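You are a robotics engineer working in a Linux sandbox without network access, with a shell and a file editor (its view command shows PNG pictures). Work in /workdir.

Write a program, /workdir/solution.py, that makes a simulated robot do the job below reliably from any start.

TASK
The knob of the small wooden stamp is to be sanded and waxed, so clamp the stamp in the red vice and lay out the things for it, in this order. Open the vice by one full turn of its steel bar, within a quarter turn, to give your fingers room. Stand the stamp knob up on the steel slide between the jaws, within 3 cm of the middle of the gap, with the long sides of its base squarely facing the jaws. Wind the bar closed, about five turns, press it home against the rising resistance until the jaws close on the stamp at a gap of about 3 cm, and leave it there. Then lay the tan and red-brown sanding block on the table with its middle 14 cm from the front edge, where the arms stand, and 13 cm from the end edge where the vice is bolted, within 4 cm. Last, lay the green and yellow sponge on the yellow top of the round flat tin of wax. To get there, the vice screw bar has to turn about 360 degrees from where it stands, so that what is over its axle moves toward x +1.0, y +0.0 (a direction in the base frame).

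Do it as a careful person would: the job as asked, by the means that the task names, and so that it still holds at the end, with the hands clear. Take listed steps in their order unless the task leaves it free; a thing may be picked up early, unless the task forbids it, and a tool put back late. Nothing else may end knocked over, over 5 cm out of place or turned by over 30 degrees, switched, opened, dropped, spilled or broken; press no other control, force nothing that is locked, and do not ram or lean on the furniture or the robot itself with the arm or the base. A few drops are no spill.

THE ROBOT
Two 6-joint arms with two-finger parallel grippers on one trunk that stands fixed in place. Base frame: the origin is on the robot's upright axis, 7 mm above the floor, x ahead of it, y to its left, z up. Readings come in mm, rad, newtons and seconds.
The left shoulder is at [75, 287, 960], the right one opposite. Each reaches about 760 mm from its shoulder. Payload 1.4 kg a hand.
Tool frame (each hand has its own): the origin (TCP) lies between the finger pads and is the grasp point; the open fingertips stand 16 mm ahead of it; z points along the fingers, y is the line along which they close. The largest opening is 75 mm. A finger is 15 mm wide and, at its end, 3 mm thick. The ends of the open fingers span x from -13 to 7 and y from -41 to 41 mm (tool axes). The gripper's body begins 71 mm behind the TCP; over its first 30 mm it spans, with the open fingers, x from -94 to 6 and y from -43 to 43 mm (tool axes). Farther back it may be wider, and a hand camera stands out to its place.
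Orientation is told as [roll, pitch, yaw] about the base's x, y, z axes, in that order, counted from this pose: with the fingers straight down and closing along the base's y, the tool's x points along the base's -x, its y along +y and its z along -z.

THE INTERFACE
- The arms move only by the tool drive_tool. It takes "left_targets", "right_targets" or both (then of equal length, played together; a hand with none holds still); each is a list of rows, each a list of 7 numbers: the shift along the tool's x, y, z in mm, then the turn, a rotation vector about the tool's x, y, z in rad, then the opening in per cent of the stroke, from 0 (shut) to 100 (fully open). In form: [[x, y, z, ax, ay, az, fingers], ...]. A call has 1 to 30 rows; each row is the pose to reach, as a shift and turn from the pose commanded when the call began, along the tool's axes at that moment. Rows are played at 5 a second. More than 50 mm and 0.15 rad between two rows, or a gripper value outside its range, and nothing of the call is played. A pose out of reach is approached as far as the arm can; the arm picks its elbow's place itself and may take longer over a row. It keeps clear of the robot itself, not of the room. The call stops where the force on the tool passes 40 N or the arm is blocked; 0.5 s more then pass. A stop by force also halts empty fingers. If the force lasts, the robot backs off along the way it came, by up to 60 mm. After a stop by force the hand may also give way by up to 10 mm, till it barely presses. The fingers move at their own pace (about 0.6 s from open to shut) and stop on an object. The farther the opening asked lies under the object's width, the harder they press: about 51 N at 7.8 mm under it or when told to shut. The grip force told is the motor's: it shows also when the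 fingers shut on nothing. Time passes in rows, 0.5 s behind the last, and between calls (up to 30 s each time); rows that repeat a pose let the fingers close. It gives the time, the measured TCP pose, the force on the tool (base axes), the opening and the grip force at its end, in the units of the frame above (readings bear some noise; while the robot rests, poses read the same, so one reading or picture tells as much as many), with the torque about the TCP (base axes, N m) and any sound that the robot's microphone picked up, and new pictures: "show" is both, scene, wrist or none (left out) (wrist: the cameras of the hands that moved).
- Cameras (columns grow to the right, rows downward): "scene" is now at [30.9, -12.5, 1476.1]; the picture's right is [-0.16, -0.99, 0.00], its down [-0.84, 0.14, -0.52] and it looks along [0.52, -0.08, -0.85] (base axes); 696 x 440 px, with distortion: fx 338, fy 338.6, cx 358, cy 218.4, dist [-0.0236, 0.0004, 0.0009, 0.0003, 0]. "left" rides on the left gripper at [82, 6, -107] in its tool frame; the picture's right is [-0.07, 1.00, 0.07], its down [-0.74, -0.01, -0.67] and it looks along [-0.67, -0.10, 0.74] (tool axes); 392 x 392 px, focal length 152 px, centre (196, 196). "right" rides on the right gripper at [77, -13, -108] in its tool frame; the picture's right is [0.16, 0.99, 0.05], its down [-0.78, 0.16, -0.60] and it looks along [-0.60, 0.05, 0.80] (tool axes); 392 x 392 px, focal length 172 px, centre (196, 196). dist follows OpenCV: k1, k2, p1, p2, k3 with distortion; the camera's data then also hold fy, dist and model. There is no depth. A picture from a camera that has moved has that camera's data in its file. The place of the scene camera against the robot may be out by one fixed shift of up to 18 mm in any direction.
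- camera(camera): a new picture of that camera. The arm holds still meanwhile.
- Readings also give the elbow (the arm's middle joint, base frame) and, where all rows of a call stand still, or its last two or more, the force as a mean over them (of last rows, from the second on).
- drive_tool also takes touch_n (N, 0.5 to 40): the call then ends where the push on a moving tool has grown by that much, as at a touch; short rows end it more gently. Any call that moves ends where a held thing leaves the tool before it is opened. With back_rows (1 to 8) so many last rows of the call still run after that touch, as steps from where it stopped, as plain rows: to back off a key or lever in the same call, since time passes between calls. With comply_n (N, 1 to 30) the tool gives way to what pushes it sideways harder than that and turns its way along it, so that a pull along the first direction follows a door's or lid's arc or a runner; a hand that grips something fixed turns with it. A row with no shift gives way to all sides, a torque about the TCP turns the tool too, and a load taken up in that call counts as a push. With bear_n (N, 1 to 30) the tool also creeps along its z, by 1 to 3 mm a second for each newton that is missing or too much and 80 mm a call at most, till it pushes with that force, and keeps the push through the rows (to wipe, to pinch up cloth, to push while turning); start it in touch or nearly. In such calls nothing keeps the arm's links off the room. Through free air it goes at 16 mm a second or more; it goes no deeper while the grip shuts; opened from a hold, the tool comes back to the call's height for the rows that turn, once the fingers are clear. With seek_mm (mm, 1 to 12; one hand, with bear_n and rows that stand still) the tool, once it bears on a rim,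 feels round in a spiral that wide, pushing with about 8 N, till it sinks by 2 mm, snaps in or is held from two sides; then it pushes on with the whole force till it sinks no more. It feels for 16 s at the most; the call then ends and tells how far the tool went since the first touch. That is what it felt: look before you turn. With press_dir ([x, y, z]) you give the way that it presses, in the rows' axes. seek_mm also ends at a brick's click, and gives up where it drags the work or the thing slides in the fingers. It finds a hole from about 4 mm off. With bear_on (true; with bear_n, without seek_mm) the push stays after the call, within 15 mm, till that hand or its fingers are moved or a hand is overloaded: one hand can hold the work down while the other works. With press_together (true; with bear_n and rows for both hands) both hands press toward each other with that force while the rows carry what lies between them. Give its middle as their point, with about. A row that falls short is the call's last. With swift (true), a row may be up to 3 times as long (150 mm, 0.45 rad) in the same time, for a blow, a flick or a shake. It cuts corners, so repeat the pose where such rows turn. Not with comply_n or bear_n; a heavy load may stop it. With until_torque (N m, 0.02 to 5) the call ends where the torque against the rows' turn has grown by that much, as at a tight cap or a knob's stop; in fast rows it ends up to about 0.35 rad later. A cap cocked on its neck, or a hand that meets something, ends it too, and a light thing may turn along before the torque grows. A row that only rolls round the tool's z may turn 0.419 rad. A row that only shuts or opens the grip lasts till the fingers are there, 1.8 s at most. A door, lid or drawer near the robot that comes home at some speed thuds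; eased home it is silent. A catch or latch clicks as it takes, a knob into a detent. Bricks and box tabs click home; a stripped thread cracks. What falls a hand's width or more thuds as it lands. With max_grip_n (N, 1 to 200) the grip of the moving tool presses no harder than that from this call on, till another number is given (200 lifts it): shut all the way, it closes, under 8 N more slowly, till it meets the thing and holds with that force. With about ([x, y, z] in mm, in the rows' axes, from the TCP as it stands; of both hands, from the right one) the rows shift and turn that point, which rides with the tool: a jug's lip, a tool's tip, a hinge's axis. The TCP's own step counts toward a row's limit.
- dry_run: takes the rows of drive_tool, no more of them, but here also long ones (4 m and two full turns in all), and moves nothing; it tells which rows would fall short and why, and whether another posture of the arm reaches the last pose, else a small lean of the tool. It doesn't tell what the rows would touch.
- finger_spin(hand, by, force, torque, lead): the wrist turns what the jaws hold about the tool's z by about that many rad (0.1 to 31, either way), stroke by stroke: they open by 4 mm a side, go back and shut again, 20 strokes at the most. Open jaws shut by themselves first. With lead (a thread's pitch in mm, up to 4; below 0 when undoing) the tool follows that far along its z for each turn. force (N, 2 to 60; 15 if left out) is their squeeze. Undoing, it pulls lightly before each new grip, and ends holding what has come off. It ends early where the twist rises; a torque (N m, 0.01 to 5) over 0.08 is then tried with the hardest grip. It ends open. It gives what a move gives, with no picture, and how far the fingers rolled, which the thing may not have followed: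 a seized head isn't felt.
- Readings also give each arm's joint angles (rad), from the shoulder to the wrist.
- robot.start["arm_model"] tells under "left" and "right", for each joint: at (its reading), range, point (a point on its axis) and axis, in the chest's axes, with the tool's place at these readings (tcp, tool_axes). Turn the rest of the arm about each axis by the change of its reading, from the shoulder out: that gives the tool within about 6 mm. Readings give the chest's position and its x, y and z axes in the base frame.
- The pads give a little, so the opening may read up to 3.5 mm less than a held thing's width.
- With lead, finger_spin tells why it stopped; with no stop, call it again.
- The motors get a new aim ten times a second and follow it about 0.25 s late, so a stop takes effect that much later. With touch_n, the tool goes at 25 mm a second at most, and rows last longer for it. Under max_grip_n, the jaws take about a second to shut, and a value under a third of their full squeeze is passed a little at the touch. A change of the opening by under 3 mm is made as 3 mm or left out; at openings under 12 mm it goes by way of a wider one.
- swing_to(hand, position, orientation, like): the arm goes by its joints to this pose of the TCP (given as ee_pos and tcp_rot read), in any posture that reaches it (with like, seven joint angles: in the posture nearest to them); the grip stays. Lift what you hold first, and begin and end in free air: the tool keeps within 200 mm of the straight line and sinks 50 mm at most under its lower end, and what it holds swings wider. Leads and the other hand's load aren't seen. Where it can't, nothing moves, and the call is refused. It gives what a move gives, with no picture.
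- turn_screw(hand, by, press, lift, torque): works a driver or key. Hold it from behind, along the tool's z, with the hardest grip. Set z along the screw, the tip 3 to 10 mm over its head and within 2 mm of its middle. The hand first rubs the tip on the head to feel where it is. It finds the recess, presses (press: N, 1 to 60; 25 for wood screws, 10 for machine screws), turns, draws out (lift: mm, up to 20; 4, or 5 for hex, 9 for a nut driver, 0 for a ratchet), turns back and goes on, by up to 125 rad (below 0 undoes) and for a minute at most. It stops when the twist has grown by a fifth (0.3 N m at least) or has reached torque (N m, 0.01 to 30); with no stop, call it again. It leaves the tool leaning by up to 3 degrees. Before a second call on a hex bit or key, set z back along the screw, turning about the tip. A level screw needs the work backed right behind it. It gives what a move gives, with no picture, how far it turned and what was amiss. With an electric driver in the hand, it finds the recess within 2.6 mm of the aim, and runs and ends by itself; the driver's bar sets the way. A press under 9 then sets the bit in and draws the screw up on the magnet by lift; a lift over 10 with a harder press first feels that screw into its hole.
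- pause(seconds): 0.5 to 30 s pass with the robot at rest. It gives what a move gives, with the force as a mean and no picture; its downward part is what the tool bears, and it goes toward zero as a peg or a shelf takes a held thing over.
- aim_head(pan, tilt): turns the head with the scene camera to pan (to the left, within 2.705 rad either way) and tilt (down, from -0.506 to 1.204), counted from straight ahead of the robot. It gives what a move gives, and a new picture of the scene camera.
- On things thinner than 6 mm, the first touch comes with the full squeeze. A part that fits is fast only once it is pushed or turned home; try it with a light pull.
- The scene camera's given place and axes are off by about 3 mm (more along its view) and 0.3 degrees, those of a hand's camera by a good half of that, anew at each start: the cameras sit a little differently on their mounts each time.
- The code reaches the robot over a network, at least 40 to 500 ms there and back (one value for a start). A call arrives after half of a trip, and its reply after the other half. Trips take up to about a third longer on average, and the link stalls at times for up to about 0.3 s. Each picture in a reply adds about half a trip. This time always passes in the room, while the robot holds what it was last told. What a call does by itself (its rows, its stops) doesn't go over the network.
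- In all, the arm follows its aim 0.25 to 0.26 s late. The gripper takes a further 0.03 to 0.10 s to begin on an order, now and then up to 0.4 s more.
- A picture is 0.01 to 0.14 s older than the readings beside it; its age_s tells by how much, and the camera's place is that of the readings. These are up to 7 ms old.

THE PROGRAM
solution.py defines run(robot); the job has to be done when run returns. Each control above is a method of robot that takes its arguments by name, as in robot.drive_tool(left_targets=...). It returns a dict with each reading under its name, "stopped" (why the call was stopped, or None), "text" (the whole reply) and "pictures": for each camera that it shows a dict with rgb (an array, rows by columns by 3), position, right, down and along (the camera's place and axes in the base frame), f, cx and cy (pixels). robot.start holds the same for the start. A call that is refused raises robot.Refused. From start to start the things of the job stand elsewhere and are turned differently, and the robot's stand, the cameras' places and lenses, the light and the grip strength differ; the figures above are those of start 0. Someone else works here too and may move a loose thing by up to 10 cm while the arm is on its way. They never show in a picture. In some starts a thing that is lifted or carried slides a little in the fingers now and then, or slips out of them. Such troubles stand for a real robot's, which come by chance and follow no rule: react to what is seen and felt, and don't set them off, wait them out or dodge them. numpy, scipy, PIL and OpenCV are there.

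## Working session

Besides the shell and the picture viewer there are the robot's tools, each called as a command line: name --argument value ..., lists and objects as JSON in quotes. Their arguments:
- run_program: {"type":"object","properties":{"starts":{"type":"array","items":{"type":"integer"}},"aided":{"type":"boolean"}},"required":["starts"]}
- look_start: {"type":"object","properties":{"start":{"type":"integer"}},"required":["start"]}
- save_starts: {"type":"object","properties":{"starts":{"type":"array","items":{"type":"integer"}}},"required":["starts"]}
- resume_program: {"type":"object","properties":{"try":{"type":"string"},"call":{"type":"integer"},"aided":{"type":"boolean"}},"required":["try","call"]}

Start 0 reads:
clock: 0.0
left_ee_pos: [257.5, 93.6, 1004.4]
left_tcp_rot: [0.002, -0.009, -0.002]
left_wrist_force: [-0.1, -0.1, -1.0]
left_torque: [0.0, 0.01, 0.0]
left_gripper_width: 74.9
left_gripper_force: 0.0
left_joint angles: [0.71, 0.173, 0.0, 1.539, 1.424, 1.576, 0.709]
left_elbow: [109.0, 257.0, 1219.8]
right_ee_pos: [267.8, -453.4, 1001.5]
right_tcp_rot: [-0.011, 0.002, -0.002]
right_wrist_force: [0.5, -0.5, -0.8]
right_torque: [0.0, -0.02, -0.04]
right_gripper_width: 74.9
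right_gripper_force: 0.1
right_joint angles: [-0.543, 0.082, 0.0, 1.655, 1.4, 1.581, -0.539]
right_elbow: [96.0, -322.0, 1223.0]
chest position: [-0.1, 0.2, 959.8]
chest axes: [[1.0, 0.0004, 0.0], [-0.0004, 1.0, 0.0], [0.0, 0.0, 1.0]]
head pan, tilt: [-0.162, 1.019]
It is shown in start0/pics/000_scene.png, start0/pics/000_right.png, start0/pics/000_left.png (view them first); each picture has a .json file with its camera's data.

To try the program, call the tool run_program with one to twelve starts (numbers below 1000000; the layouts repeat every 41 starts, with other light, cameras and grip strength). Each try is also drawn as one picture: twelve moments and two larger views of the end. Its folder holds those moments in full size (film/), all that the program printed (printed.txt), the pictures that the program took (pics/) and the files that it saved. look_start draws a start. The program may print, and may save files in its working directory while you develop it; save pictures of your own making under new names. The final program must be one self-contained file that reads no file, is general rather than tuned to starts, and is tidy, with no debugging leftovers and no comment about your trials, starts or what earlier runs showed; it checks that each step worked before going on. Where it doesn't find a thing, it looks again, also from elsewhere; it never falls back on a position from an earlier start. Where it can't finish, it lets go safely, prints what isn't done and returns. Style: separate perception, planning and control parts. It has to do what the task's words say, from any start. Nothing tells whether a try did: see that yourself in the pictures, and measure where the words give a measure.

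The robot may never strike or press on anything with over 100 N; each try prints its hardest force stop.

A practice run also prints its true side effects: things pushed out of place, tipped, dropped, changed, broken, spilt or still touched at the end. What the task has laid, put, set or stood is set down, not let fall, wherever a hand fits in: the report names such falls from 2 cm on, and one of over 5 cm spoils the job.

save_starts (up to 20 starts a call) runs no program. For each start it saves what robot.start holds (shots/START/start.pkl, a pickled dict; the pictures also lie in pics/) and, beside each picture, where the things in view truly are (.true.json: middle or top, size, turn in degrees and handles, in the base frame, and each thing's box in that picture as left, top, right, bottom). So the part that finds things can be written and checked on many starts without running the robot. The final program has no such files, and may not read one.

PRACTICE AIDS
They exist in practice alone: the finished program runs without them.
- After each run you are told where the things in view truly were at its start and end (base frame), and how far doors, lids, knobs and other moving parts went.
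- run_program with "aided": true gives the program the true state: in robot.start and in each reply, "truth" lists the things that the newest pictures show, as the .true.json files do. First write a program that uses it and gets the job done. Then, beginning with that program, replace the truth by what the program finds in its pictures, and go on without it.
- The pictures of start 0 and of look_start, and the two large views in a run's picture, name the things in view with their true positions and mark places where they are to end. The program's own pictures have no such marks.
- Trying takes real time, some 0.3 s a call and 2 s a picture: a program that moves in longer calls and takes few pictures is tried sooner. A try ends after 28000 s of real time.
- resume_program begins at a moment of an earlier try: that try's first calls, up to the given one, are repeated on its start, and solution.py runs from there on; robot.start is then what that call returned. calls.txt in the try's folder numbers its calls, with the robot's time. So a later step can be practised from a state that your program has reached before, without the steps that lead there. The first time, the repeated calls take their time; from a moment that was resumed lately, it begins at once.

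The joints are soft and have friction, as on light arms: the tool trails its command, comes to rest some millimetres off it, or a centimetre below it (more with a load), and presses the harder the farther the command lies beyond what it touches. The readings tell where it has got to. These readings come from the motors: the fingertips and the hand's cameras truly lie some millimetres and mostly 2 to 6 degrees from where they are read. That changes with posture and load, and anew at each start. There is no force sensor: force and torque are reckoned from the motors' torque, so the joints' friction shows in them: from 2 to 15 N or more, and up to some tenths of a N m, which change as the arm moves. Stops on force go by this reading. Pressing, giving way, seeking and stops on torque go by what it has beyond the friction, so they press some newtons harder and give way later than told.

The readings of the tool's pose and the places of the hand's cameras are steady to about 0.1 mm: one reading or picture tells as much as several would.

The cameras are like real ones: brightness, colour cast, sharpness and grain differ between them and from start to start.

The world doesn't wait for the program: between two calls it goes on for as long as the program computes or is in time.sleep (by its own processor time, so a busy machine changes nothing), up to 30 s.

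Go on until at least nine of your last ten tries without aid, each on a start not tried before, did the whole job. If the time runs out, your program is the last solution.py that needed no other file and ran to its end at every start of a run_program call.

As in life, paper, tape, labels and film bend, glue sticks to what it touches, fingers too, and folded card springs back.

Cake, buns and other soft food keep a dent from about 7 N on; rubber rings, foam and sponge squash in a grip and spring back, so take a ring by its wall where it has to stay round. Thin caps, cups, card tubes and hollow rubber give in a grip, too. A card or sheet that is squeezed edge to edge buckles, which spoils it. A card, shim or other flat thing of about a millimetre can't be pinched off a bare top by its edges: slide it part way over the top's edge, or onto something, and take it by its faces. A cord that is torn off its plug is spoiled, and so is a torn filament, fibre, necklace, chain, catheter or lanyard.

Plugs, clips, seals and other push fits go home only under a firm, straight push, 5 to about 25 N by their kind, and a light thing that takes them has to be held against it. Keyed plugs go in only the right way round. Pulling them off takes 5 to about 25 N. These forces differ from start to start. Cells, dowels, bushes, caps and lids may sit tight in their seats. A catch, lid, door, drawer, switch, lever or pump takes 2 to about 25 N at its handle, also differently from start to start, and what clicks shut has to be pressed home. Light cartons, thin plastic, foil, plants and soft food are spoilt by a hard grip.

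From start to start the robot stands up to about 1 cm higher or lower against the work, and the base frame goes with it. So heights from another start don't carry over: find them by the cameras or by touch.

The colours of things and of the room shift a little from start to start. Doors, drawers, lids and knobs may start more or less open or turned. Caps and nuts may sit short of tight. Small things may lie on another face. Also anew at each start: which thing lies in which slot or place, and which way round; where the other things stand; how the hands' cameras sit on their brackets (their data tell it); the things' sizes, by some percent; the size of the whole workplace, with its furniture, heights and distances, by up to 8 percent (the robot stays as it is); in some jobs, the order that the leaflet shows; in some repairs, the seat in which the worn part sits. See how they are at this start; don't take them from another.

```bash
cd /workdir; ls -laR . | head -50; cat start0/pics/*.json; nproc; python3 -c "import cv2, scipy, numpy; print(cv2.__version__, scipy.__version__, numpy.__version__)"; pip list 2>/dev/null | head -50
```

```text
.:
total 16
drwxr-xr-x  4 agent agent 4096 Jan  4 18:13 .
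drwxr-xr-x 22 root  root  4096 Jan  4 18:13 ..
drwxr-xr-x  2 agent agent 4096 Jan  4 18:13 pics
drwxr-xr-x  3 agent agent 4096 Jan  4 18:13 start0

./pics:
total 8
drwxr-xr-x 2 agent agent 4096 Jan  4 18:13 .
drwxr-xr-x 4 agent agent 4096 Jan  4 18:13 ..

./start0:
total 12
drwxr-xr-x 3 agent agent 4096 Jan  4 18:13 .
drwxr-xr-x 4 agent agent 4096 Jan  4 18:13 ..
drwxr-xr-x 2 agent agent 4096 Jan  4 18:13 pics

./start0/pics:
total 944
drwxr-xr-x 2 agent agent   4096 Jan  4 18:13 .
drwxr-xr-x 3 agent agent   4096 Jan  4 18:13 ..
-rw-r--r-- 1 agent agent    197 Jan  1  1970 000_left.json
-rw-r--r-- 1 agent agent 210429 Jan  1  1970 000_left.png
-rw-r--r-- 1 agent agent    196 Jan  1  1970 000_right.json
-rw-r--r-- 1 agent agent 239900 Jan  1  1970 000_right.png
-rw-r--r-- 1 agent agent    274 Jan  1  1970 000_scene.json
-rw-r--r-- 1 agent agent 490927 Jan  1  1970 000_scene.png
{"position": [175.6, 99.3, 1111.2], "right": [0.0702, 0.9954, -0.0654], "down": [0.7329, -0.0071, 0.6804], "along": [0.6768, -0.0957, -0.7299], "f": 152.5, "cx": 196.0, "cy": 196.0, "age_s": 0.128}{"position": [189.9, -465.0, 1109.2], "right": [-0.1586, 0.9852, -0.0641], "down": [0.7823, 0.165, 0.6005], "along": [0.6023, 0.0452, -0.797], "f": 171.6, "cx": 196.0, "cy": 196.0, "age_s": 0.119}{"position": [30.9, -12.5, 1476.1], "right": [-0.1613, -0.9869, 0.0], "down": [-0.8405, 0.1373, -0.5241], "along": [0.5173, -0.0845, -0.8516], "f": 338.0, "cx": 358.0, "cy": 218.4, "fy": 338.6, "dist": [-0.0236, 0.0004, 0.0009, 0.0003, 0], "model": "radial", "age_s": 0.129}2
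4.12.0 1.16.1 2.3.5
```

View /workdir/start0/pics/000_scene.png

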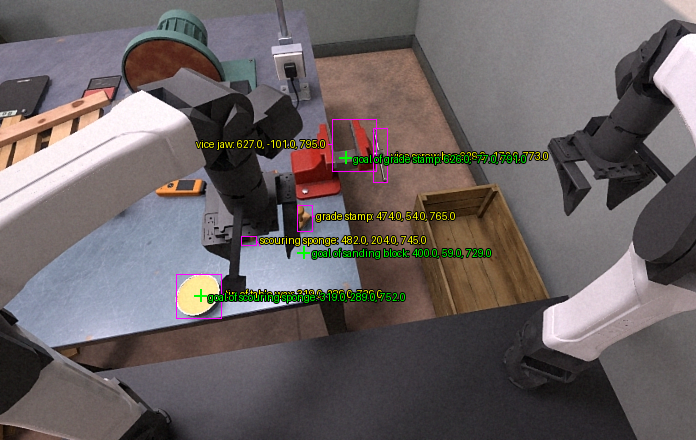

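View /workdir/start0/pics/000_right.png

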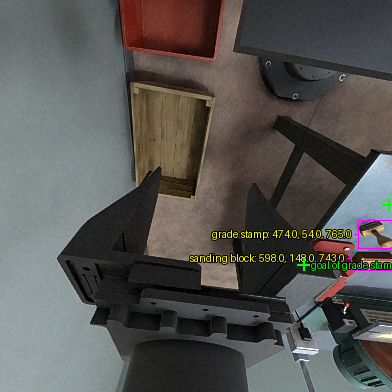

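View /workdir/start0/pics/000_left.png

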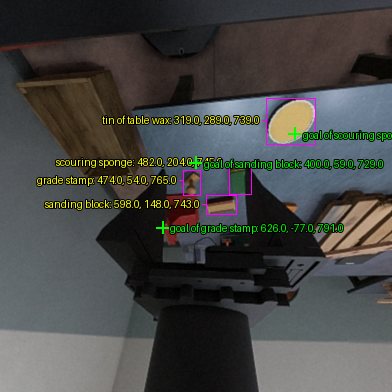

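save_starts --starts '[0,1,2,3,4,5,6,7,8,9,10,11,12,13,14,15,16,17,18,19]'

```text
shots/0: start.pkl, pics/000_scene.true.json, pics/000_right.true.json, pics/000_left.true.json
shots/1: start.pkl, pics/000_scene.true.json, pics/000_right.true.json, pics/000_left.true.json
shots/2: start.pkl, pics/000_scene.true.json, pics/000_right.true.json, pics/000_left.true.json
shots/3: start.pkl, pics/000_scene.true.json, pics/000_right.true.json, pics/000_left.true.json
shots/4: start.pkl, pics/000_scene.true.json, pics/000_right.true.json, pics/000_left.true.json
shots/5: start.pkl, pics/000_scene.true.json, pics/000_right.true.json, pics/000_left.true.json
shots/6: start.pkl, pics/000_scene.true.json, pics/000_right.true.json, pics/000_left.true.json
shots/7: start.pkl, pics/000_scene.true.json, pics/000_right.true.json, pics/000_left.true.json
shots/8: start.pkl, pics/000_scene.true.json, pics/000_right.true.json, pics/000_left.true.json
shots/9: start.pkl, pics/000_scene.true.json, pics/000_right.true.json, pics/000_left.true.json
shots/10: start.pkl, pics/000_scene.true.json, pics/000_right.true.json, pics/000_left.true.json
shots/11: start.pkl, pics/000_scene.true.json, pics/000_right.true.json, pics/000_left.true.json
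shots/12: start.pkl, pics/000_scene.true.json, pics/000_right.true.json, pics/000_left.true.json
shots/13: start.pkl, pics/000_scene.true.json, pics/000_right.true.json, pics/000_left.true.json
shots/14: start.pkl, pics/000_scene.true.json, pics/000_right.true.json, pics/000_left.true.json
shots/15: start.pkl, pics/000_scene.true.json, pics/000_right.true.json, pics/000_left.true.json
shots/16: start.pkl, pics/000_scene.true.json, pics/000_right.true.json, pics/000_left.true.json
shots/17: start.pkl, pics/000_scene.true.json, pics/000_right.true.json, pics/000_left.true.json
shots/18: start.pkl, pics/000_scene.true.json, pics/000_right.true.json, pics/000_left.true.json
shots/19: start.pkl, pics/000_scene.true.json, pics/000_right.true.json, pics/000_left.true.json
```

look_start --start 1

```text
clock: 0.0
left_ee_pos: [398.6, 297.7, 887.9]
left_tcp_rot: [-0.007, -0.007, -0.009]
left_wrist_force: [-0.4, -0.2, 0.3]
left_torque: [0.01, -0.01, -0.01]
left_gripper_width: 74.9
left_gripper_force: 0.1
left_joint angles: [0.003, 0.464, 0.0, 1.618, 1.052, 1.564, -0.005]
left_elbow: [197.9, 299.2, 1195.9]
right_ee_pos: [397.6, -301.3, 887.0]
right_tcp_rot: [0.005, 0.002, -0.002]
right_wrist_force: [-0.4, -0.3, 0.3]
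right_torque: [-0.01, 0.03, -0.03]
right_gripper_width: 74.9
right_gripper_force: 0.1
right_joint angles: [-0.005, 0.468, 0.0, 1.618, 1.058, 1.566, -0.005]
right_elbow: [199.1, -300.9, 1196.0]
chest position: [0.0, -0.1, 960.1]
chest axes: [[1.0, 0.0, 0.0], [0.0, 1.0, 0.0], [0.0, 0.0, 1.0]]
head pan, tilt: [0.019, 0.942]
pictures: runs/002_start1/pics/000_scene.png, runs/002_start1/pics/000_right.png, runs/002_start1/pics/000_left.png
```

save_starts --starts '[20,21,22,23,24,25,26,27,28,29,30,31,32,33,34,35,36,37,38,39]'

```text
shots/20: start.pkl, pics/000_scene.true.json, pics/000_right.true.json, pics/000_left.true.json
shots/21: start.pkl, pics/000_scene.true.json, pics/000_right.true.json, pics/000_left.true.json
shots/22: start.pkl, pics/000_scene.true.json, pics/000_right.true.json, pics/000_left.true.json
shots/23: start.pkl, pics/000_scene.true.json, pics/000_right.true.json, pics/000_left.true.json
shots/24: start.pkl, pics/000_scene.true.json, pics/000_right.true.json, pics/000_left.true.json
shots/25: start.pkl, pics/000_scene.true.json, pics/000_right.true.json, pics/000_left.true.json
shots/26: start.pkl, pics/000_scene.true.json, pics/000_right.true.json, pics/000_left.true.json
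shots/27: start.pkl, pics/000_scene.true.json, pics/000_right.true.json, pics/000_left.true.json
shots/28: start.pkl, pics/000_scene.true.json, pics/000_right.true.json, pics/000_left.true.json
shots/29: start.pkl, pics/000_scene.true.json, pics/000_right.true.json, pics/000_left.true.json
shots/30: start.pkl, pics/000_scene.true.json, pics/000_right.true.json, pics/000_left.true.json
shots/31: start.pkl, pics/000_scene.true.json, pics/000_right.true.json, pics/000_left.true.json
shots/32: start.pkl, pics/000_scene.true.json, pics/000_right.true.json, pics/000_left.true.json
shots/33: start.pkl, pics/000_scene.true.json, pics/000_right.true.json, pics/000_left.true.json
shots/34: start.pkl, pics/000_scene.true.json, pics/000_right.true.json, pics/000_left.true.json
shots/35: start.pkl, pics/000_scene.true.json, pics/000_right.true.json, pics/000_left.true.json
shots/36: start.pkl, pics/000_scene.true.json, pics/000_right.true.json, pics/000_left.true.json
shots/37: start.pkl, pics/000_scene.true.json, pics/000_right.true.json, pics/000_left.true.json
shots/38: start.pkl, pics/000_scene.true.json, pics/000_right.true.json, pics/000_left.true.json
shots/39: start.pkl, pics/000_scene.true.json, pics/000_right.true.json, pics/000_left.true.json
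```

```bash
cd /workdir; cat shots/0/pics/*.true.json; echo; python3 -c "
import pickle
d=pickle.load(open('shots/0/start.pkl','rb'))
for k,v in d.items():
    if k=='pictures':
        for c,p in v.items(): print(c,{a:(b if a!='rgb' else b.shape) for a,b in p.items()})
    else: print(k,v)
"
```

```text
{"time_s": 0.0, "things": [{"name": "vice screw bar", "centre": [629.0, -172.0, 773.0], "handles": [[629.0, -173.0, 773.0]], "moves": "turns", "axis": [-0.03, 1.0, 0.0], "pivot": [629.0, -156.0, 773.0], "now": 3400.0, "shut_open": [0.0, 200.0]}, {"name": "grade stamp", "centre": [474.0, 54.0, 765.0], "size": [49.0, 28.0, 72.0], "yaw": -44.0, "tilt": 0, "foot_top_z": [729.0, 801.0], "box": [183, 170, 200, 195]}, {"name": "vice jaw", "centre": [627.0, -101.0, 795.0], "moves": "slides", "axis": [0.03, -1.0, 0.0], "now": 53.5, "shut_open": [0.0, 76.0]}, {"name": "sanding block", "centre": [598.0, 148.0, 743.0], "size": [100.0, 58.0, 27.0], "yaw": 102.0, "tilt": 0, "foot_top_z": [729.0, 757.0], "box": [206, 195, 236, 214]}, {"name": "right front corner of the table", "top": [397.0, 154.0, 729.0], "size": [425.0, 236.0], "yaw": -88.0}, {"name": "scouring sponge", "centre": [482.0, 204.0, 745.0], "corners": [[529.0, 185.0, 745.0], [517.0, 240.0, 732.0], [434.0, 223.0, 732.0], [446.0, 168.0, 732.0]], "top_z": 759.0, "box": [229, 164, 251, 194]}, {"name": "tin of table wax", "centre": [319.0, 289.0, 739.0], "size": [91.0, 91.0, 20.0], "yaw": -86.0, "tilt": 0, "foot_top_z": [729.0, 749.0], "box": [266, 98, 315, 144]}]}{"time_s": 0.0, "things": [{"name": "vice screw bar", "centre": [629.0, -172.0, 773.0], "handles": [[629.0, -173.0, 773.0]], "moves": "turns", "axis": [-0.03, 1.0, 0.0], "pivot": [629.0, -156.0, 773.0], "now": 3400.0, "shut_open": [0.0, 200.0]}, {"name": "grade stamp",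 "centre": [474.0, 54.0, 765.0], "size": [49.0, 28.0, 72.0], "yaw": -44.0, "tilt": 0, "foot_top_z": [729.0, 801.0], "box": [358, 220, 392, 248]}, {"name": "vice jaw", "centre": [627.0, -101.0, 795.0], "moves": "slides", "axis": [0.03, -1.0, 0.0], "now": 53.5, "shut_open": [0.0, 76.0]}, {"name": "sanding block", "centre": [598.0, 148.0, 743.0], "size": [100.0, 58.0, 27.0], "yaw": 102.0, "tilt": 0, "foot_top_z": [729.0, 757.0], "box": [351, 251, 392, 270]}, {"name": "right front corner of the table", "top": [397.0, 154.0, 729.0], "size": [425.0, 236.0], "yaw": -88.0}, {"name": "scouring sponge", "centre": [482.0, 204.0, 745.0], "corners": [[529.0, 185.0, 745.0], [517.0, 240.0, 732.0], [434.0, 223.0, 732.0], [446.0, 168.0, 732.0]], "top_z": 759.0}, {"name": "tin of table wax", "centre": [319.0, 289.0, 739.0], "size": [91.0, 91.0, 20.0], "yaw": -86.0, "tilt": 0, "foot_top_z": [729.0, 749.0]}]}{"time_s": 0.0, "things": [{"name": "vice screw bar", "centre": [629.0, -172.0, 773.0], "handles": [[629.0, -173.0, 773.0]], "moves": "turns", "axis": [-0.03, 1.0, 0.0], "pivot": [629.0, -156.0, 773.0], "now": 3400.0, "shut_open": [0.0, 200.0], "box": [373, 128, 387, 182]}, {"name": "grade stamp", "centre": [474.0, 54.0, 765.0], "size": [49.0, 28.0, 72.0], "yaw": -44.0, "tilt": 0, "foot_top_z": [729.0, 801.0], "box": [297, 205, 312, 231]}, {"name": "vice jaw", "centre": [627.0, -101.0, 795.0], "moves": "slides", "axis": [0.03, -1.0, 0.0], "now": 53.5, "shut_open": [0.0, 76.0], "box": [332, 119, 376, 171]}, {"name": "sanding block", "centre": [598.0, 148.0, 743.0], "size": [100.0, 58.0, 27.0], "yaw": 102.0, "tilt": 0, "foot_top_z": [729.0, 757.0]}, {"name": "right front corner of the table", "top": [397.0, 154.0, 729.0], "size": [425.0, 236.0], "yaw": -88.0}, {"name": "scouring sponge",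 "centre": [482.0, 204.0, 745.0], "corners": [[529.0, 185.0, 745.0], [517.0, 240.0, 732.0], [434.0, 223.0, 732.0], [446.0, 168.0, 732.0]], "top_z": 759.0, "box": [241, 236, 256, 245]}, {"name": "tin of table wax", "centre": [319.0, 289.0, 739.0], "size": [91.0, 91.0, 20.0], "yaw": -86.0, "tilt": 0, "foot_top_z": [729.0, 749.0], "box": [176, 274, 221, 318]}]}
stopped None
text clock: 0.0
left_ee_pos: [257.5, 93.6, 1004.4]
left_tcp_rot: [0.002, -0.009, -0.002]
left_wrist_force: [-0.1, -0.1, -1.0]
left_torque: [0.0, 0.01, 0.0]
left_gripper_width: 74.9
left_gripper_force: 0.0
left_joint angles: [0.71, 0.173, 0.0, 1.539, 1.424, 1.576, 0.709]
left_elbow: [109.0, 257.0, 1219.8]
right_ee_pos: [267.8, -453.4, 1001.5]
right_tcp_rot: [-0.011, 0.002, -0.002]
right_wrist_force: [0.5, -0.5, -0.8]
right_torque: [0.0, -0.02, -0.04]
right_gripper_width: 74.9
right_gripper_force: 0.1
right_joint angles: [-0.543, 0.082, 0.0, 1.655, 1.4, 1.581, -0.539]
right_elbow: [96.0, -322.0, 1223.0]
chest position: [-0.1, 0.2, 959.8]
chest axes: [[1.0, 0.0004, 0.0], [-0.0004, 1.0, 0.0], [0.0, 0.0, 1.0]]
head pan, tilt: [-0.162, 1.019]
clock 0.0
left_ee_pos [257.5, 93.6, 1004.4]
left_tcp_rot [0.002, -0.009, -0.002]
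left_wrist_force [-0.1, -0.1, -1.0]
left_torque [0.0, 0.01, 0.0]
left_gripper_width 74.9
left_gripper_force 0.0
left_joint angles [0.71, 0.173, 0.0, 1.539, 1.424, 1.576, 0.709]
left_elbow [109.0, 257.0, 1219.8]
right_ee_pos [267.8, -453.4, 1001.5]
right_tcp_rot [-0.011, 0.002, -0.002]
right_wrist_force [0.5, -0.5, -0.8]
right_torque [0.0, -0.02, -0.04]
right_gripper_width 74.9
right_gripper_force 0.1
right_joint angles [-0.543, 0.082, 0.0, 1.655, 1.4, 1.581, -0.539]
right_elbow [96.0, -322.0, 1223.0]
chest position [-0.1, 0.2, 959.8]
chest axes [[1.0, 0.0004, 0.0], [-0.0004, 1.0, 0.0], [0.0, 0.0, 1.0]]
head pan, tilt [-0.162, 1.019]
scene {'position': array([  30.9,  -12.5, 1476.1]), 'right': array([-0.1613, -0.9869,  0.    ]), 'down': array([-0.8405,  0.1373, -0.5241]), 'along': array([ 0.5173, -0.0845, -0.8516]), 'f': 338.0, 'cx': 358.0, 'cy': 218.4, 'fy': 338.6, 'dist': array([-0.0236,  0.0004,  0.0009,  0.0003,  0.    ]), 'model': 'radial', 'age_s': 0.129, 'rgb': (440, 696, 3)}
right {'position': array([ 189.9, -465. , 1109.2]), 'right': array([-0.1586,  0.9852, -0.0641]), 'down': array([0.7823, 0.165 , 0.6005]), 'along': array([ 0.6023,  0.0452, -0.797 ]), 'f': 171.6, 'cx': 196.0, 'cy': 196.0, 'age_s': 0.119, 'rgb': (392, 392, 3)}
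left {'position': array([ 175.6,   99.3, 1111.2]), 'right': array([ 0.0702,  0.9954, -0.0654]), 'down': array([ 0.7329, -0.0071,  0.6804]), 'along': array([ 0.6768, -0.0957, -0.7299]), 'f': 152.5, 'cx': 196.0, 'cy': 196.0, 'age_s': 0.128, 'rgb': (392, 392, 3)}
arm_model {'left': {'at': [0.71052, 0.17296, 0.0, 1.53921, 1.42384, 1.5769, 0.70791], 'range': [[-2.58309, 3.01942], [-1.53589, 2.05949], [0.0, 0.0], [0.03491, 3.05433], [-1.53589, 1.53589], [0.03491, 3.10669], [-2.05949, 2.05949]], 'point': [[60.0, 300.0, -40.9], [75.1, 286.9, 0.0], [75.1, 286.9, 0.0], [109.6, 257.3, 260.1], [299.9, 93.6, 285.0], [330.1, 67.6, 211.2], [300.5, 93.4, 175.7]], 'axis': [[0.0, 0.0, -1.0], [0.6522, 0.758, 0.0], [0.0, 0.0, 0.0], [0.6522, 0.758, 0.0], [0.6522, 0.758, 0.0], [0.758, -0.6522, 0.0056], [-0.0082, -0.0009, 1.0]], 'slides': [False, False, False, False, False, False, False], 'tcp': [257.6, 93.6, 44.3], 'tool_axes': [[-1.0, 0.0025, -0.0082], [0.0025, 1.0, 0.001], [0.0082, 0.0009, -1.0]]}, 'right': {'at': [-0.54245, 0.08273, 0.0, 1.6544, 1.39958, 1.58074, -0.53966], 'range': [[-2.58309, 3.01942], [-1.53589, 2.05949], [0.0, 0.0], [0.03491, 3.05433], [-1.53589, 1.53589], [0.03491, 3.10669], [-2.05949, 2.05949]], 'point': [[60.0, -300.0, -40.9], [77.1, -310.3, 0.0], [77.1, -310.3, 0.0], [95.8, -321.6, 263.1], [311.3, -451.5, 281.7], [345.4, -472.1, 207.9], [311.5, -452.0, 172.4]], 'axis': [[0.0, 0.0, 1.0], [0.5163, 0.8564, 0.0], [0.0, 0.0, 0.0], [0.5163, 0.8564, 0.0], [0.5163, 0.8564, 0.0], [-0.8564, 0.5163, -0.0048], [-0.0011, -0.011, -0.9999]], 'slides': [False, False, False, False, False, False, False], 'tcp': [267.4, -453.4, 41.4], 'tool_axes': [[-1.0, 0.0028, 0.001], [0.0028, 0.9999, -0.011], [-0.0011, -0.011, -0.9999]]}}
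```

View /workdir/runs/002_start1/pics/000_scene.png

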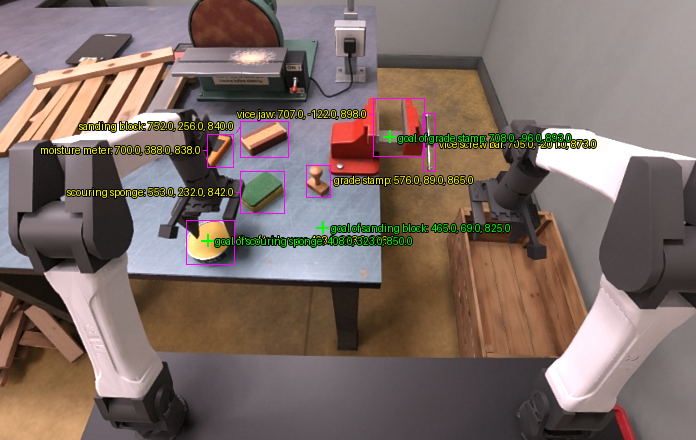

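save_starts --starts '[40,41,42,43,82,83]'

```text
shots/40: start.pkl, pics/000_scene.true.json, pics/000_right.true.json, pics/000_left.true.json
shots/41: start.pkl, pics/000_scene.true.json, pics/000_right.true.json, pics/000_left.true.json
shots/42: start.pkl, pics/000_scene.true.json, pics/000_right.true.json, pics/000_left.true.json
shots/43: start.pkl, pics/000_scene.true.json, pics/000_right.true.json, pics/000_left.true.json
shots/82: start.pkl, pics/000_scene.true.json, pics/000_right.true.json, pics/000_left.true.json
shots/83: start.pkl, pics/000_scene.true.json, pics/000_right.true.json, pics/000_left.true.json
```

```bash
cd /workdir; mkdir -p dev; cat > dev/tab.py <<'E'
import json,glob,pickle,sys
def truth(s):
    T={}
    for c in ['left','right','scene']:
        for t in json.load(open(f'shots/{s}/pics/000_{c}.true.json'))['things']:
            T[t['name']]=t
    return T
if __name__=='__main__':
  S=sorted(int(x.split('/')[1]) for x in glob.glob('shots/*'))
  names=set()
  for s in S: names|=set(truth(s))
  print(names)
  for n in sorted(names):
    print('==',n)
    for s in S:
        t=truth(s).get(n)
        if t: print(s,' '.join(f'{v}'.replace('.0','').replace(' ','') if k!='axis' else str(v) for k,v in t.items() if k not in('name','box','moves','shut_open','handles','corners')))
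E
python3 dev/tab.py > dev/tab.txt; head -1 dev/tab.txt; awk '/^== /{p=($0 ~ /vice screw|grade|corner/)} p' dev/tab.txt
```

```text
{'moisture meter', 'grubby slat', 'sander switch', 'vice jaw', 'moisture meter power key', 'right front corner of the table', 'sanding block', 'scouring sponge', 'vice screw bar', 'grade stamp', 'tin of table wax', 'blue-stained slat', 'sound slat'}
== grade stamp
0 [474,54,765] [49,28,72] -44 0 [729,801]
1 [576,89,865] [55,32,80] 49 0 [825,904]
2 [514,-14,764] [49,28,72] -163 0 [728,800]
3 [469,17,798] [51,29,74] -138 0 [761,835]
4 [335,-263,781] [50,29,72] 44 0 [745,817]
5 [451,192,848] [54,31,79] -75 0 [808,887]
6 [511,-28,835] [53,31,78] 101 0 [796,873]
7 [531,-68,868] [55,31,80] -99 0 [828,908]
8 [469,106,861] [55,32,80] 170 0 [821,901]
9 [557,-9,842] [54,31,79] 76 0 [802,881]
10 [515,67,778] [50,29,73] -163 0 [742,815]
11 [447,138,873] [55,32,80] -164 0 [832,913]
12 [511,131,844] [54,31,79] 170 0 [805,884]
13 [521,92,793] [51,29,74] -153 0 [756,830]
14 [469,49,829] [53,31,78] 49 0 [790,868]
15 [452,76,779] [50,29,73] 66 0 [742,816]
16 [505,-17,867] [55,32,80] -144 0 [827,907]
17 [470,-119,863] [54,31,79] -143 0 [823,903]
18 [559,119,841] [53,31,77] -45 0 [802,880]
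19 [534,-24,865] [55,32,80] -85 0 [825,905]
20 [379,-251,791] [50,29,73] 81 0 [755,828]
21 [547,60,856] [54,31,79] 91 0 [816,895]
22 [544,9,846] [54,31,78] -158 0 [807,885]
23 [475,32,785] [50,29,73] 19 0 [748,821]
24 [517,207,861] [55,32,80] -130 0 [821,901]
25 [518,-44,849] [54,31,79] 2 0 [809,888]
26 [429,6,807] [51,29,74] 55 0 [769,844]
27 [511,156,860] [54,31,79] -15 0 [820,899]
28 [627,-4,846] [54,31,79] 116 0 [807,886]
29 [480,65,784] [50,29,74] -99 0 [747,821]
30 [478,-50,797] [51,29,74] 37 0 [760,834]
31 [390,-289,796] [51,29,74] 6 0 [759,833]
32 [456,-6,847] [54,31,78] -85 0 [808,886]
33 [436,-3,765] [49,28,72] -77 0 [729,801]
34 [466,-82,786] [50,29,73] 178 0 [749,822]
35 [471,50,849] [54,31,79] -127 0 [810,889]
36 [565,66,842] [53,31,78] -162 0 [803,881]
37 [366,-359,774] [49,28,72] -159 0 [738,810]
38 [535,-3,855] [54,31,79] -36 0 [816,895]
39 [446,-187,840] [53,31,78] -114 0 [801,879]
40 [506,136,867] [55,31,80] 90 0 [827,907]
41 [474,54,765] [49,28,72] -44 0 [729,801]
42 [576,89,865] [55,32,80] 49 0 [825,904]
43 [514,-14,764] [49,28,72] -163 0 [728,800]
82 [474,54,765] [49,28,72] -44 0 [729,801]
83 [576,89,865] [55,32,80] 49 0 [825,904]
== right front corner of the table
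0 [397,154,729] [425,236] -88
1 [467,174,825] [473,263] -91
2 [426,61,728] [425,236] -92
3 [366,102,761] [439,244] -90
4 [330,-182,745] [429,238] -135
5 [409,305,808] [469,261] -93
6 [386,94,796] [459,255] -93
7 [421,113,828] [472,262] -91
8 [414,182,821] [474,264] -92
9 [450,150,802] [465,258] -96
10 [418,87,742] [430,239] -92
11 [408,367,832] [475,264] -94
12 [456,193,805] [468,260] -91
13 [426,143,756] [438,243] -86
14 [365,97,790] [461,256] -95
15 [404,141,742] [434,241] -92
16 [452,95,827] [473,263] -88
17 [411,100,823] [470,261] -91
18 [471,197,802] [458,255] -86
19 [449,157,825] [473,263] -92
20 [371,-158,755] [435,242] -133
21 [435,130,816] [469,261] -86
22 [455,210,807] [465,258] -89
23 [399,138,748] [433,240] -86
24 [397,173,821] [473,263] -87
25 [463,173,809] [470,261] -90
26 [370,137,769] [440,244] -88
27 [444,215,820] [468,260] -84
28 [504,209,807] [468,260] -92
29 [379,159,747] [435,242] -87
30 [383,111,760] [441,245] -90
31 [410,-185,759] [441,245] -128
32 [385,156,808] [463,257] -85
33 [355,79,729] [426,237] -90
34 [400,99,749] [432,240] -89
35 [380,138,810] [467,259] -88
36 [468,223,803] [459,255] -83
37 [343,-222,738] [426,236] -141
38 [401,109,816] [466,259] -83
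39 [481,57,801] [460,256] -129
40 [394,101,827] [472,262] -92
41 [397,153,729] [425,236] -88
42 [467,174,825] [473,263] -91
43 [426,61,728] [425,236] -92
82 [397,153,729] [425,236] -88
83 [467,174,825] [473,263] -91
== vice screw bar
0 [629,-172,773] [-0.03, 1.0, 0.0] [629,-156,773] 3400
1 [705,-201,873] [0.02, 1.0, 0.0] [706,-184,873] 3400
2 [636,-279,771] [0.04, 1.0, 0.0] [637,-264,771] 3400
3 [597,-240,806] [0.0, 1.0, 0.0] [597,-224,806] 3400
4 [249,-577,788] [0.71, 0.7, 0.0] [260,-566,788] 3400
5 [631,-76,856] [0.06, 1.0, 0.0] [632,-59,856] 3400
6 [605,-278,843] [0.06, 1.0, 0.0] [606,-262,843] 3400
7 [658,-262,876] [0.02, 1.0, 0.0] [659,-245,876] 3400
8 [649,-197,870] [0.03, 1.0, 0.0] [650,-180,870] 3400
9 [653,-238,850] [0.11, 0.99, 0.0] [655,-221,850] 3400
10 [629,-258,786] [0.04, 1.0, 0.0] [629,-242,786] 3400
11 [630,-20,881] [0.07, 1.0, 0.0] [631,-3,881] 3400
12 [696,-176,852] [0.01, 1.0, 0.0] [696,-159,852] 3400
13 [677,-184,801] [-0.07, 1.0, 0.0] [676,-168,801] 3400
14 [575,-282,837] [0.08, 1.0, 0.0] [576,-265,837] 3400
15 [619,-205,787] [0.03, 1.0, 0.0] [620,-190,787] 3400
16 [711,-267,875] [-0.03, 1.0, 0.0] [711,-250,875] 3400
17 [652,-270,871] [0.01, 1.0, 0.0] [652,-253,871] 3400
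18 [734,-145,849] [-0.07, 1.0, 0.0] [733,-128,849] 3400
19 [683,-221,873] [0.03, 1.0, 0.0] [684,-204,873] 3400
20 [305,-562,799] [0.68, 0.73, 0.0] [316,-550,799] 3400
21 [706,-217,864] [-0.07, 1.0, 0.0] [705,-200,864] 3400
22 [706,-147,854] [-0.02, 1.0, 0.0] [706,-131,854] 3400
23 [646,-186,793] [-0.06, 1.0, 0.0] [645,-171,793] 3400
24 [666,-181,869] [-0.06, 1.0, 0.0] [665,-164,869] 3400
25 [706,-197,857] [0.01, 1.0, 0.0] [706,-180,857] 3400
26 [609,-200,814] [-0.03, 1.0, 0.0] [609,-184,814] 3400
27 [726,-123,868] [-0.11, 0.99, 0.0] [724,-106,868] 3400
28 [738,-164,855] [0.03, 1.0, 0.0] [738,-147,855] 3400
29 [623,-169,792] [-0.05, 1.0, 0.0] [623,-154,792] 3400
30 [611,-235,805] [0.01, 1.0, 0.0] [611,-219,805] 3400
31 [378,-599,804] [0.62, 0.79, 0.0] [388,-586,804] 3400
32 [656,-185,855] [-0.08, 1.0, 0.0] [655,-168,855] 3400
33 [576,-255,773] [0.01, 1.0, 0.0] [576,-240,773] 3400
34 [635,-233,793] [-0.03, 1.0, 0.0] [634,-218,793] 3400
35 [639,-216,858] [-0.04, 1.0, 0.0] [638,-200,858] 3400
36 [748,-105,850] [-0.12, 0.99, 0.0] [747,-89,850] 3400
37 [228,-605,781] [0.77, 0.64, 0.0] [239,-596,781] 3400
38 [686,-223,864] [-0.12, 0.99, 0.0] [684,-207,864] 3400
39 [443,-374,848] [0.63, 0.78, 0.0] [453,-361,848] 3400
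40 [627,-276,875] [0.03, 1.0, 0.0] [628,-259,875] 3400
41 [629,-172,773] [-0.03, 1.0, 0.0] [629,-157,773] 3400
42 [705,-201,873] [0.02, 1.0, 0.0] [706,-184,873] 3400
43 [636,-279,771] [0.04, 1.0, 0.0] [637,-264,771] 3400
82 [629,-172,773] [-0.03, 1.0, 0.0] [629,-157,773] 3400
83 [705,-201,873] [0.02, 1.0, 0.0] [706,-184,873] 3400
```

```bash
cd /workdir; cat > dev/tab2.py <<'E'
from tab import *
import numpy as np
for s in range(41):
    T=truth(s)
    c=T['right front corner of the table']; sc=c['size'][0]/450
    a=np.array(T['vice screw bar']['axis'][:2]); a/=np.linalg.norm(a); f=np.array([a[1],-a[0]])
    P=np.array(T['vice screw bar']['pivot'])
    def L(p): 
        d=np.array(p[:2])-P[:2]; return '(%4d,%4d)'%(d@f/sc,d@a/sc)
    yaw=np.degrees(np.arctan2(f[1],f[0]))
    d=pickle.load(open(f'shots/{s}/start.pkl','rb'))
    sp=T['scouring sponge']; cs=np.array(sp['corners']); e=cs[1]-cs[2]
    g=lambda n: L(T[n]['centre']) if n in T else '     -     '
    print('%2d sc%.3f yaw%4d'%(s,sc,yaw),'c',L(c['top']),'st',g('grade stamp'),'bl',g('sanding block'),'%4d'%((T['sanding block']['yaw']-yaw)%180) if 'sanding block' in T else '', 'sp',g('scouring sponge'),'%4d'%((np.degrees(np.arctan2(e[1],e[0]))-yaw)%180),'tin',g('tin of table wax'),'mm',g('moisture meter'),T['vice jaw']['now'],np.round(d['left_ee_pos']).astype(int),np.round(d['right_ee_pos']).astype(int))
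E
PYTHONPATH=dev python3 dev/tab2.py; awk '/^== /{p=($0 ~ /sanding block|sponge|tin/);n=0} p&&n++<6' dev/tab.txt
python3 - <<'E'
import cv2,numpy as np
for k in range(2):
    ims=[cv2.imread(f'shots/{s}/pics/000_scene.png') for s in ([2,4,5,11,20,39],[28,31,36,37,7,27])[k]]
    cv2.imwrite(f'pics/m{k}.png',np.vstack([np.hstack(ims[i:i+2]) for i in (0,2,4)]))
E
```

```text
 0 sc0.944 yaw   1 c (-235, 335) st (-157, 227) bl ( -23, 322)  100 sp (-144, 385)    9 tin (-313, 480) mm      -      53.5 [ 258   94 1004] [ 268 -453 1002]
 1 sc1.051 yaw  -1 c (-234, 335) st (-128, 257) bl (  35, 419)  130 sp (-153, 392)   50 tin (-293, 476) mm ( -16, 543) 59.5 [399 298 888] [ 398 -301  887]
 2 sc0.944 yaw  -2 c (-236, 334) st (-140, 259) bl (  86, 376)  162 sp (-115, 433)   74 tin (-269, 417) mm      -      53.6 [ 267   62 1003] [ 242 -492 1002]
 3 sc0.976 yaw   0 c (-236, 334) st (-131, 247) bl (   3, 355)  112 sp (-156, 488)   75 tin (-235, 367) mm (  66, 585) 55.2 [398 301 885] [ 399 -299  884]
 4 sc0.953 yaw -45 c (-235, 335) st (-171, 279) bl (  20, 387)  125 sp (-160, 435)   88 tin (-296, 416) mm      -      54.0 [ 305  298 1019] [ 239 -368 1020]
 5 sc1.042 yaw  -3 c (-234, 335) st (-187, 229) bl (  87, 387)  114 sp ( -93, 435)   87 tin (-268, 401) mm (  30, 549) 59.1 [396 298 885] [ 397 -301  884]
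 6 sc1.020 yaw  -3 c (-236, 335) st (-106, 223) bl ( 107, 374)   75 sp (-153, 419)   32 tin (-313, 430) mm (  43, 597) 57.8 [398 301 886] [ 398 -301  884]
 7 sc1.049 yaw  -1 c (-233, 336) st (-125, 166) bl (  26, 368)  109 sp (-121, 472)   19 tin (-261, 439) mm ( -31, 574) 59.5 [399 300 884] [ 398 -297  884]
 8 sc1.053 yaw  -1 c (-234, 336) st (-179, 266) bl ( -37, 306)   95 sp (-130, 476)   83 tin (-288, 386) mm ( -21, 530) 59.7 [398 297 885] [ 397 -301  884]
 9 sc1.033 yaw  -6 c (-236, 334) st (-116, 193) bl (  22, 341)   40 sp (-161, 489)   27 tin (-320, 457) mm ( -23, 541) 58.6 [397 303 886] [ 398 -300  884]
10 sc0.956 yaw  -2 c (-234, 335) st (-132, 318) bl (  30, 345)   80 sp (-153, 452)   12 tin (-272, 382) mm      -      54.2 [ 249  109 1020] [ 249 -481 1017]
11 sc1.056 yaw  -4 c (-235, 334) st (-183, 121) bl ( 101, 379)   55 sp (-138, 413)   27 tin      -      mm ( -15, 555) 59.8 [397 297 885] [ 398 -301  884]
12 sc1.040 yaw   0 c (-234, 336) st (-180, 277) bl ( -15, 300)   91 sp (-157, 370)   14 tin (-290, 473) mm (   1, 553) 58.9 [396 299 892] [ 399 -297  884]
13 sc0.973 yaw   4 c (-233, 336) st (-140, 277) bl ( -27, 361)  109 sp (-183, 363)   80 tin (-222, 496) mm ( -38, 584) 55.2 [398 297 885] [ 398 -300  884]
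14 sc1.024 yaw  -4 c (-233, 335) st (-128, 297) bl (  10, 392)  100 sp (-171, 397)   75 tin (-303, 388) mm (  35, 593) 58.0 [399 300 888] [ 396 -300  886]
15 sc0.964 yaw  -1 c (-234, 336) st (-182, 270) bl (  46, 376)  170 sp (-147, 414)   25 tin (-321, 398) mm      -      54.6 [ 251  106 1022] [ 264 -464 1020]
16 sc1.051 yaw   1 c (-236, 335) st (-189, 227) bl (  -2, 407)   82 sp (-148, 432)   40 tin (-328, 490) mm (  58, 556) 59.6 [393 303 888] [ 399 -300  885]
17 sc1.044 yaw   0 c (-234, 335) st (-175, 126) bl ( -35, 333)   85 sp (-114, 468)   64 tin (-301, 399) mm ( -16, 608) 59.2 [397 301 886] [ 398 -304  884]
18 sc1.018 yaw   4 c (-234, 336) st (-153, 254) bl ( -32, 355)   74 sp (-168, 439)   73 tin (-315, 425) mm (  29, 601) 57.7 [398 301 885] [ 394 -303  884]
19 sc1.051 yaw  -1 c (-233, 336) st (-147, 166) bl (  58, 379)   97 sp (-120, 425)   81 tin (-306, 430) mm (   7, 552) 59.6 [393 301 891] [ 398 -301  884]
20 sc0.967 yaw -42 c (-234, 335) st (-163, 270) bl (  49, 299)   95 sp (-106, 435)   33 tin (-232, 483) mm      -      54.7 [ 304  300 1032] [ 307 -351 1033]
21 sc1.042 yaw   4 c (-236, 333) st (-133, 259) bl (  87, 430)  102 sp (-143, 442)   23 tin (-294, 413) mm ( -60, 594) 59.1 [396 303 886] [ 397 -300  884]
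22 sc1.033 yaw   1 c (-236, 334) st (-154, 138) bl ( -36, 352)   37 sp (-194, 396)   69 tin (-305, 386) mm      -      58.5 [397 301 885] [ 396 -301  884]
23 sc0.962 yaw   3 c (-235, 335) st (-163, 221) bl (  35, 345)  172 sp (-118, 349)   25 tin (-267, 484) mm      -      54.5 [ 252  107 1026] [ 262 -460 1025]
24 sc1.051 yaw   3 c (-235, 335) st (-119, 360) bl (  18, 444)    7 sp (-188, 489)   41 tin (-226, 363) mm (  28, 568) 59.5 [397 300 887] [ 399 -301  886]
25 sc1.044 yaw   0 c (-236, 335) st (-181, 128) bl (  31, 400)    1 sp (-155, 482)   71 tin (-288, 495) mm      -      59.2 [397 301 886] [ 398 -297  884]
26 sc0.978 yaw   1 c (-234, 335) st (-178, 199) bl (  99, 451)    9 sp (-134, 393)   51 tin (-291, 471) mm (  47, 584) 55.4 [399 299 886] [ 397 -303  884]
27 sc1.040 yaw   6 c (-233, 336) st (-175, 272) bl (  53, 369)   75 sp (-144, 345)   71 tin (-265, 438) mm ( -21, 543) 59.0 [397 298 886] [ 397 -303  884]
28 sc1.040 yaw  -1 c (-235, 335) st (-110, 134) bl (  11, 305)  157 sp (-195, 408)    8 tin (-314, 438) mm ( -19, 532) 58.9 [398 298 885] [ 397 -299  884]
29 sc0.967 yaw   2 c (-235, 335) st (-136, 233) bl (  72, 426)  143 sp (-161, 358)   86 tin (-323, 487) mm      -      54.8 [ 291  157 1026] [ 273 -447 1024]
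30 sc0.980 yaw   0 c (-236, 334) st (-137, 171) bl (  55, 374)   55 sp (-105, 393)   53 tin (-313, 408) mm ( -35, 530) 55.5 [398 303 886] [ 399 -301  885]
31 sc0.980 yaw -38 c (-234, 335) st (-185, 239) bl (  -3, 369)  119 sp (-216, 350)   74 tin (-272, 484) mm      -      55.5 [397 299 885] [ 190 -629  890]
32 sc1.029 yaw   4 c (-236, 334) st (-180, 172) bl (  37, 299)  114 sp (-152, 471)    7 tin (-276, 403) mm (  68, 597) 58.3 [398 299 886] [ 397 -300  884]
33 sc0.947 yaw   0 c (-236, 334) st (-150, 248) bl ( -41, 449)   13 sp (-192, 359)   72 tin (-312, 377) mm      -      53.6 [ 266   63 1005] [ 243 -490 1004]
34 sc0.960 yaw   1 c (-233, 337) st (-170, 146) bl (  94, 408)  165 sp (-142, 406)   87 tin (-304, 465) mm      -      54.4 [ 259   89 1027] [ 291 -161 1027]
35 sc1.038 yaw   2 c (-235, 335) st (-151, 247) bl (  51, 328)  105 sp (-146, 428)   22 tin (-268, 385) mm (  30, 541) 58.8 [397 300 886] [ 398 -301  885]
36 sc1.020 yaw   6 c (-234, 336) st (-158, 172) bl (  91, 416)   71 sp (-122, 477)   35 tin (-294, 469) mm ( -26, 595) 57.8 [399 300 886] [ 398 -303  884]
37 sc0.947 yaw -50 c (-233, 337) st (-106, 263) bl (  -2, 296)   45 sp (-164, 461)   85 tin (-283, 485) mm      -      53.6 [ 306  301 1013] [ 262 -291 1013]
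38 sc1.036 yaw   6 c (-234, 335) st (-119, 212) bl (  -7, 432)    7 sp (-155, 430)   47 tin (-280, 429) mm ( -18, 545) 58.6 [399 298 885] [ 398 -303  885]
39 sc1.022 yaw -38 c (-235, 335) st (-112, 128) bl ( -30, 405)  137 sp (-232, 486)   21 tin (-193, 384) mm      -      57.9 [393 303 886] [ 254 -594  886]
40 sc1.049 yaw  -1 c (-233, 336) st (-127, 372) bl (  48, 352)   16 sp (-214, 495)   56 tin (-278, 366) mm ( -46, 604) 59.4 [398 300 885] [ 398 -302  884]
== sanding block
0 [598,148,743] [100,58,27] 102 0 [729,757]
1 [752,256,840] [121,61,31] 129 0 [825,856]
2 [733,88,741] [98,58,27] 160 0 [728,755]
3 [600,123,776] [99,59,29] 112 0 [761,790]
4 [537,-321,760] [110,61,30] 80 0 [745,775]
== scouring sponge
0 [482,204,745] 759
1 [553,232,842] 858
2 [544,149,743] 758
3 [444,253,777] 792
4 [448,-166,760] 775
== tin of table wax
0 [319,289,739] [91,91,20] -86 0 [729,749]
1 [408,323,836] [101,101,22] -5 0 [825,847]
2 [398,140,738] [91,91,20] -11 0 [728,748]
3 [367,135,771] [94,94,20] 3 0 [761,782]
4 [344,-86,755] [92,92,20] -141 0 [745,765]
```

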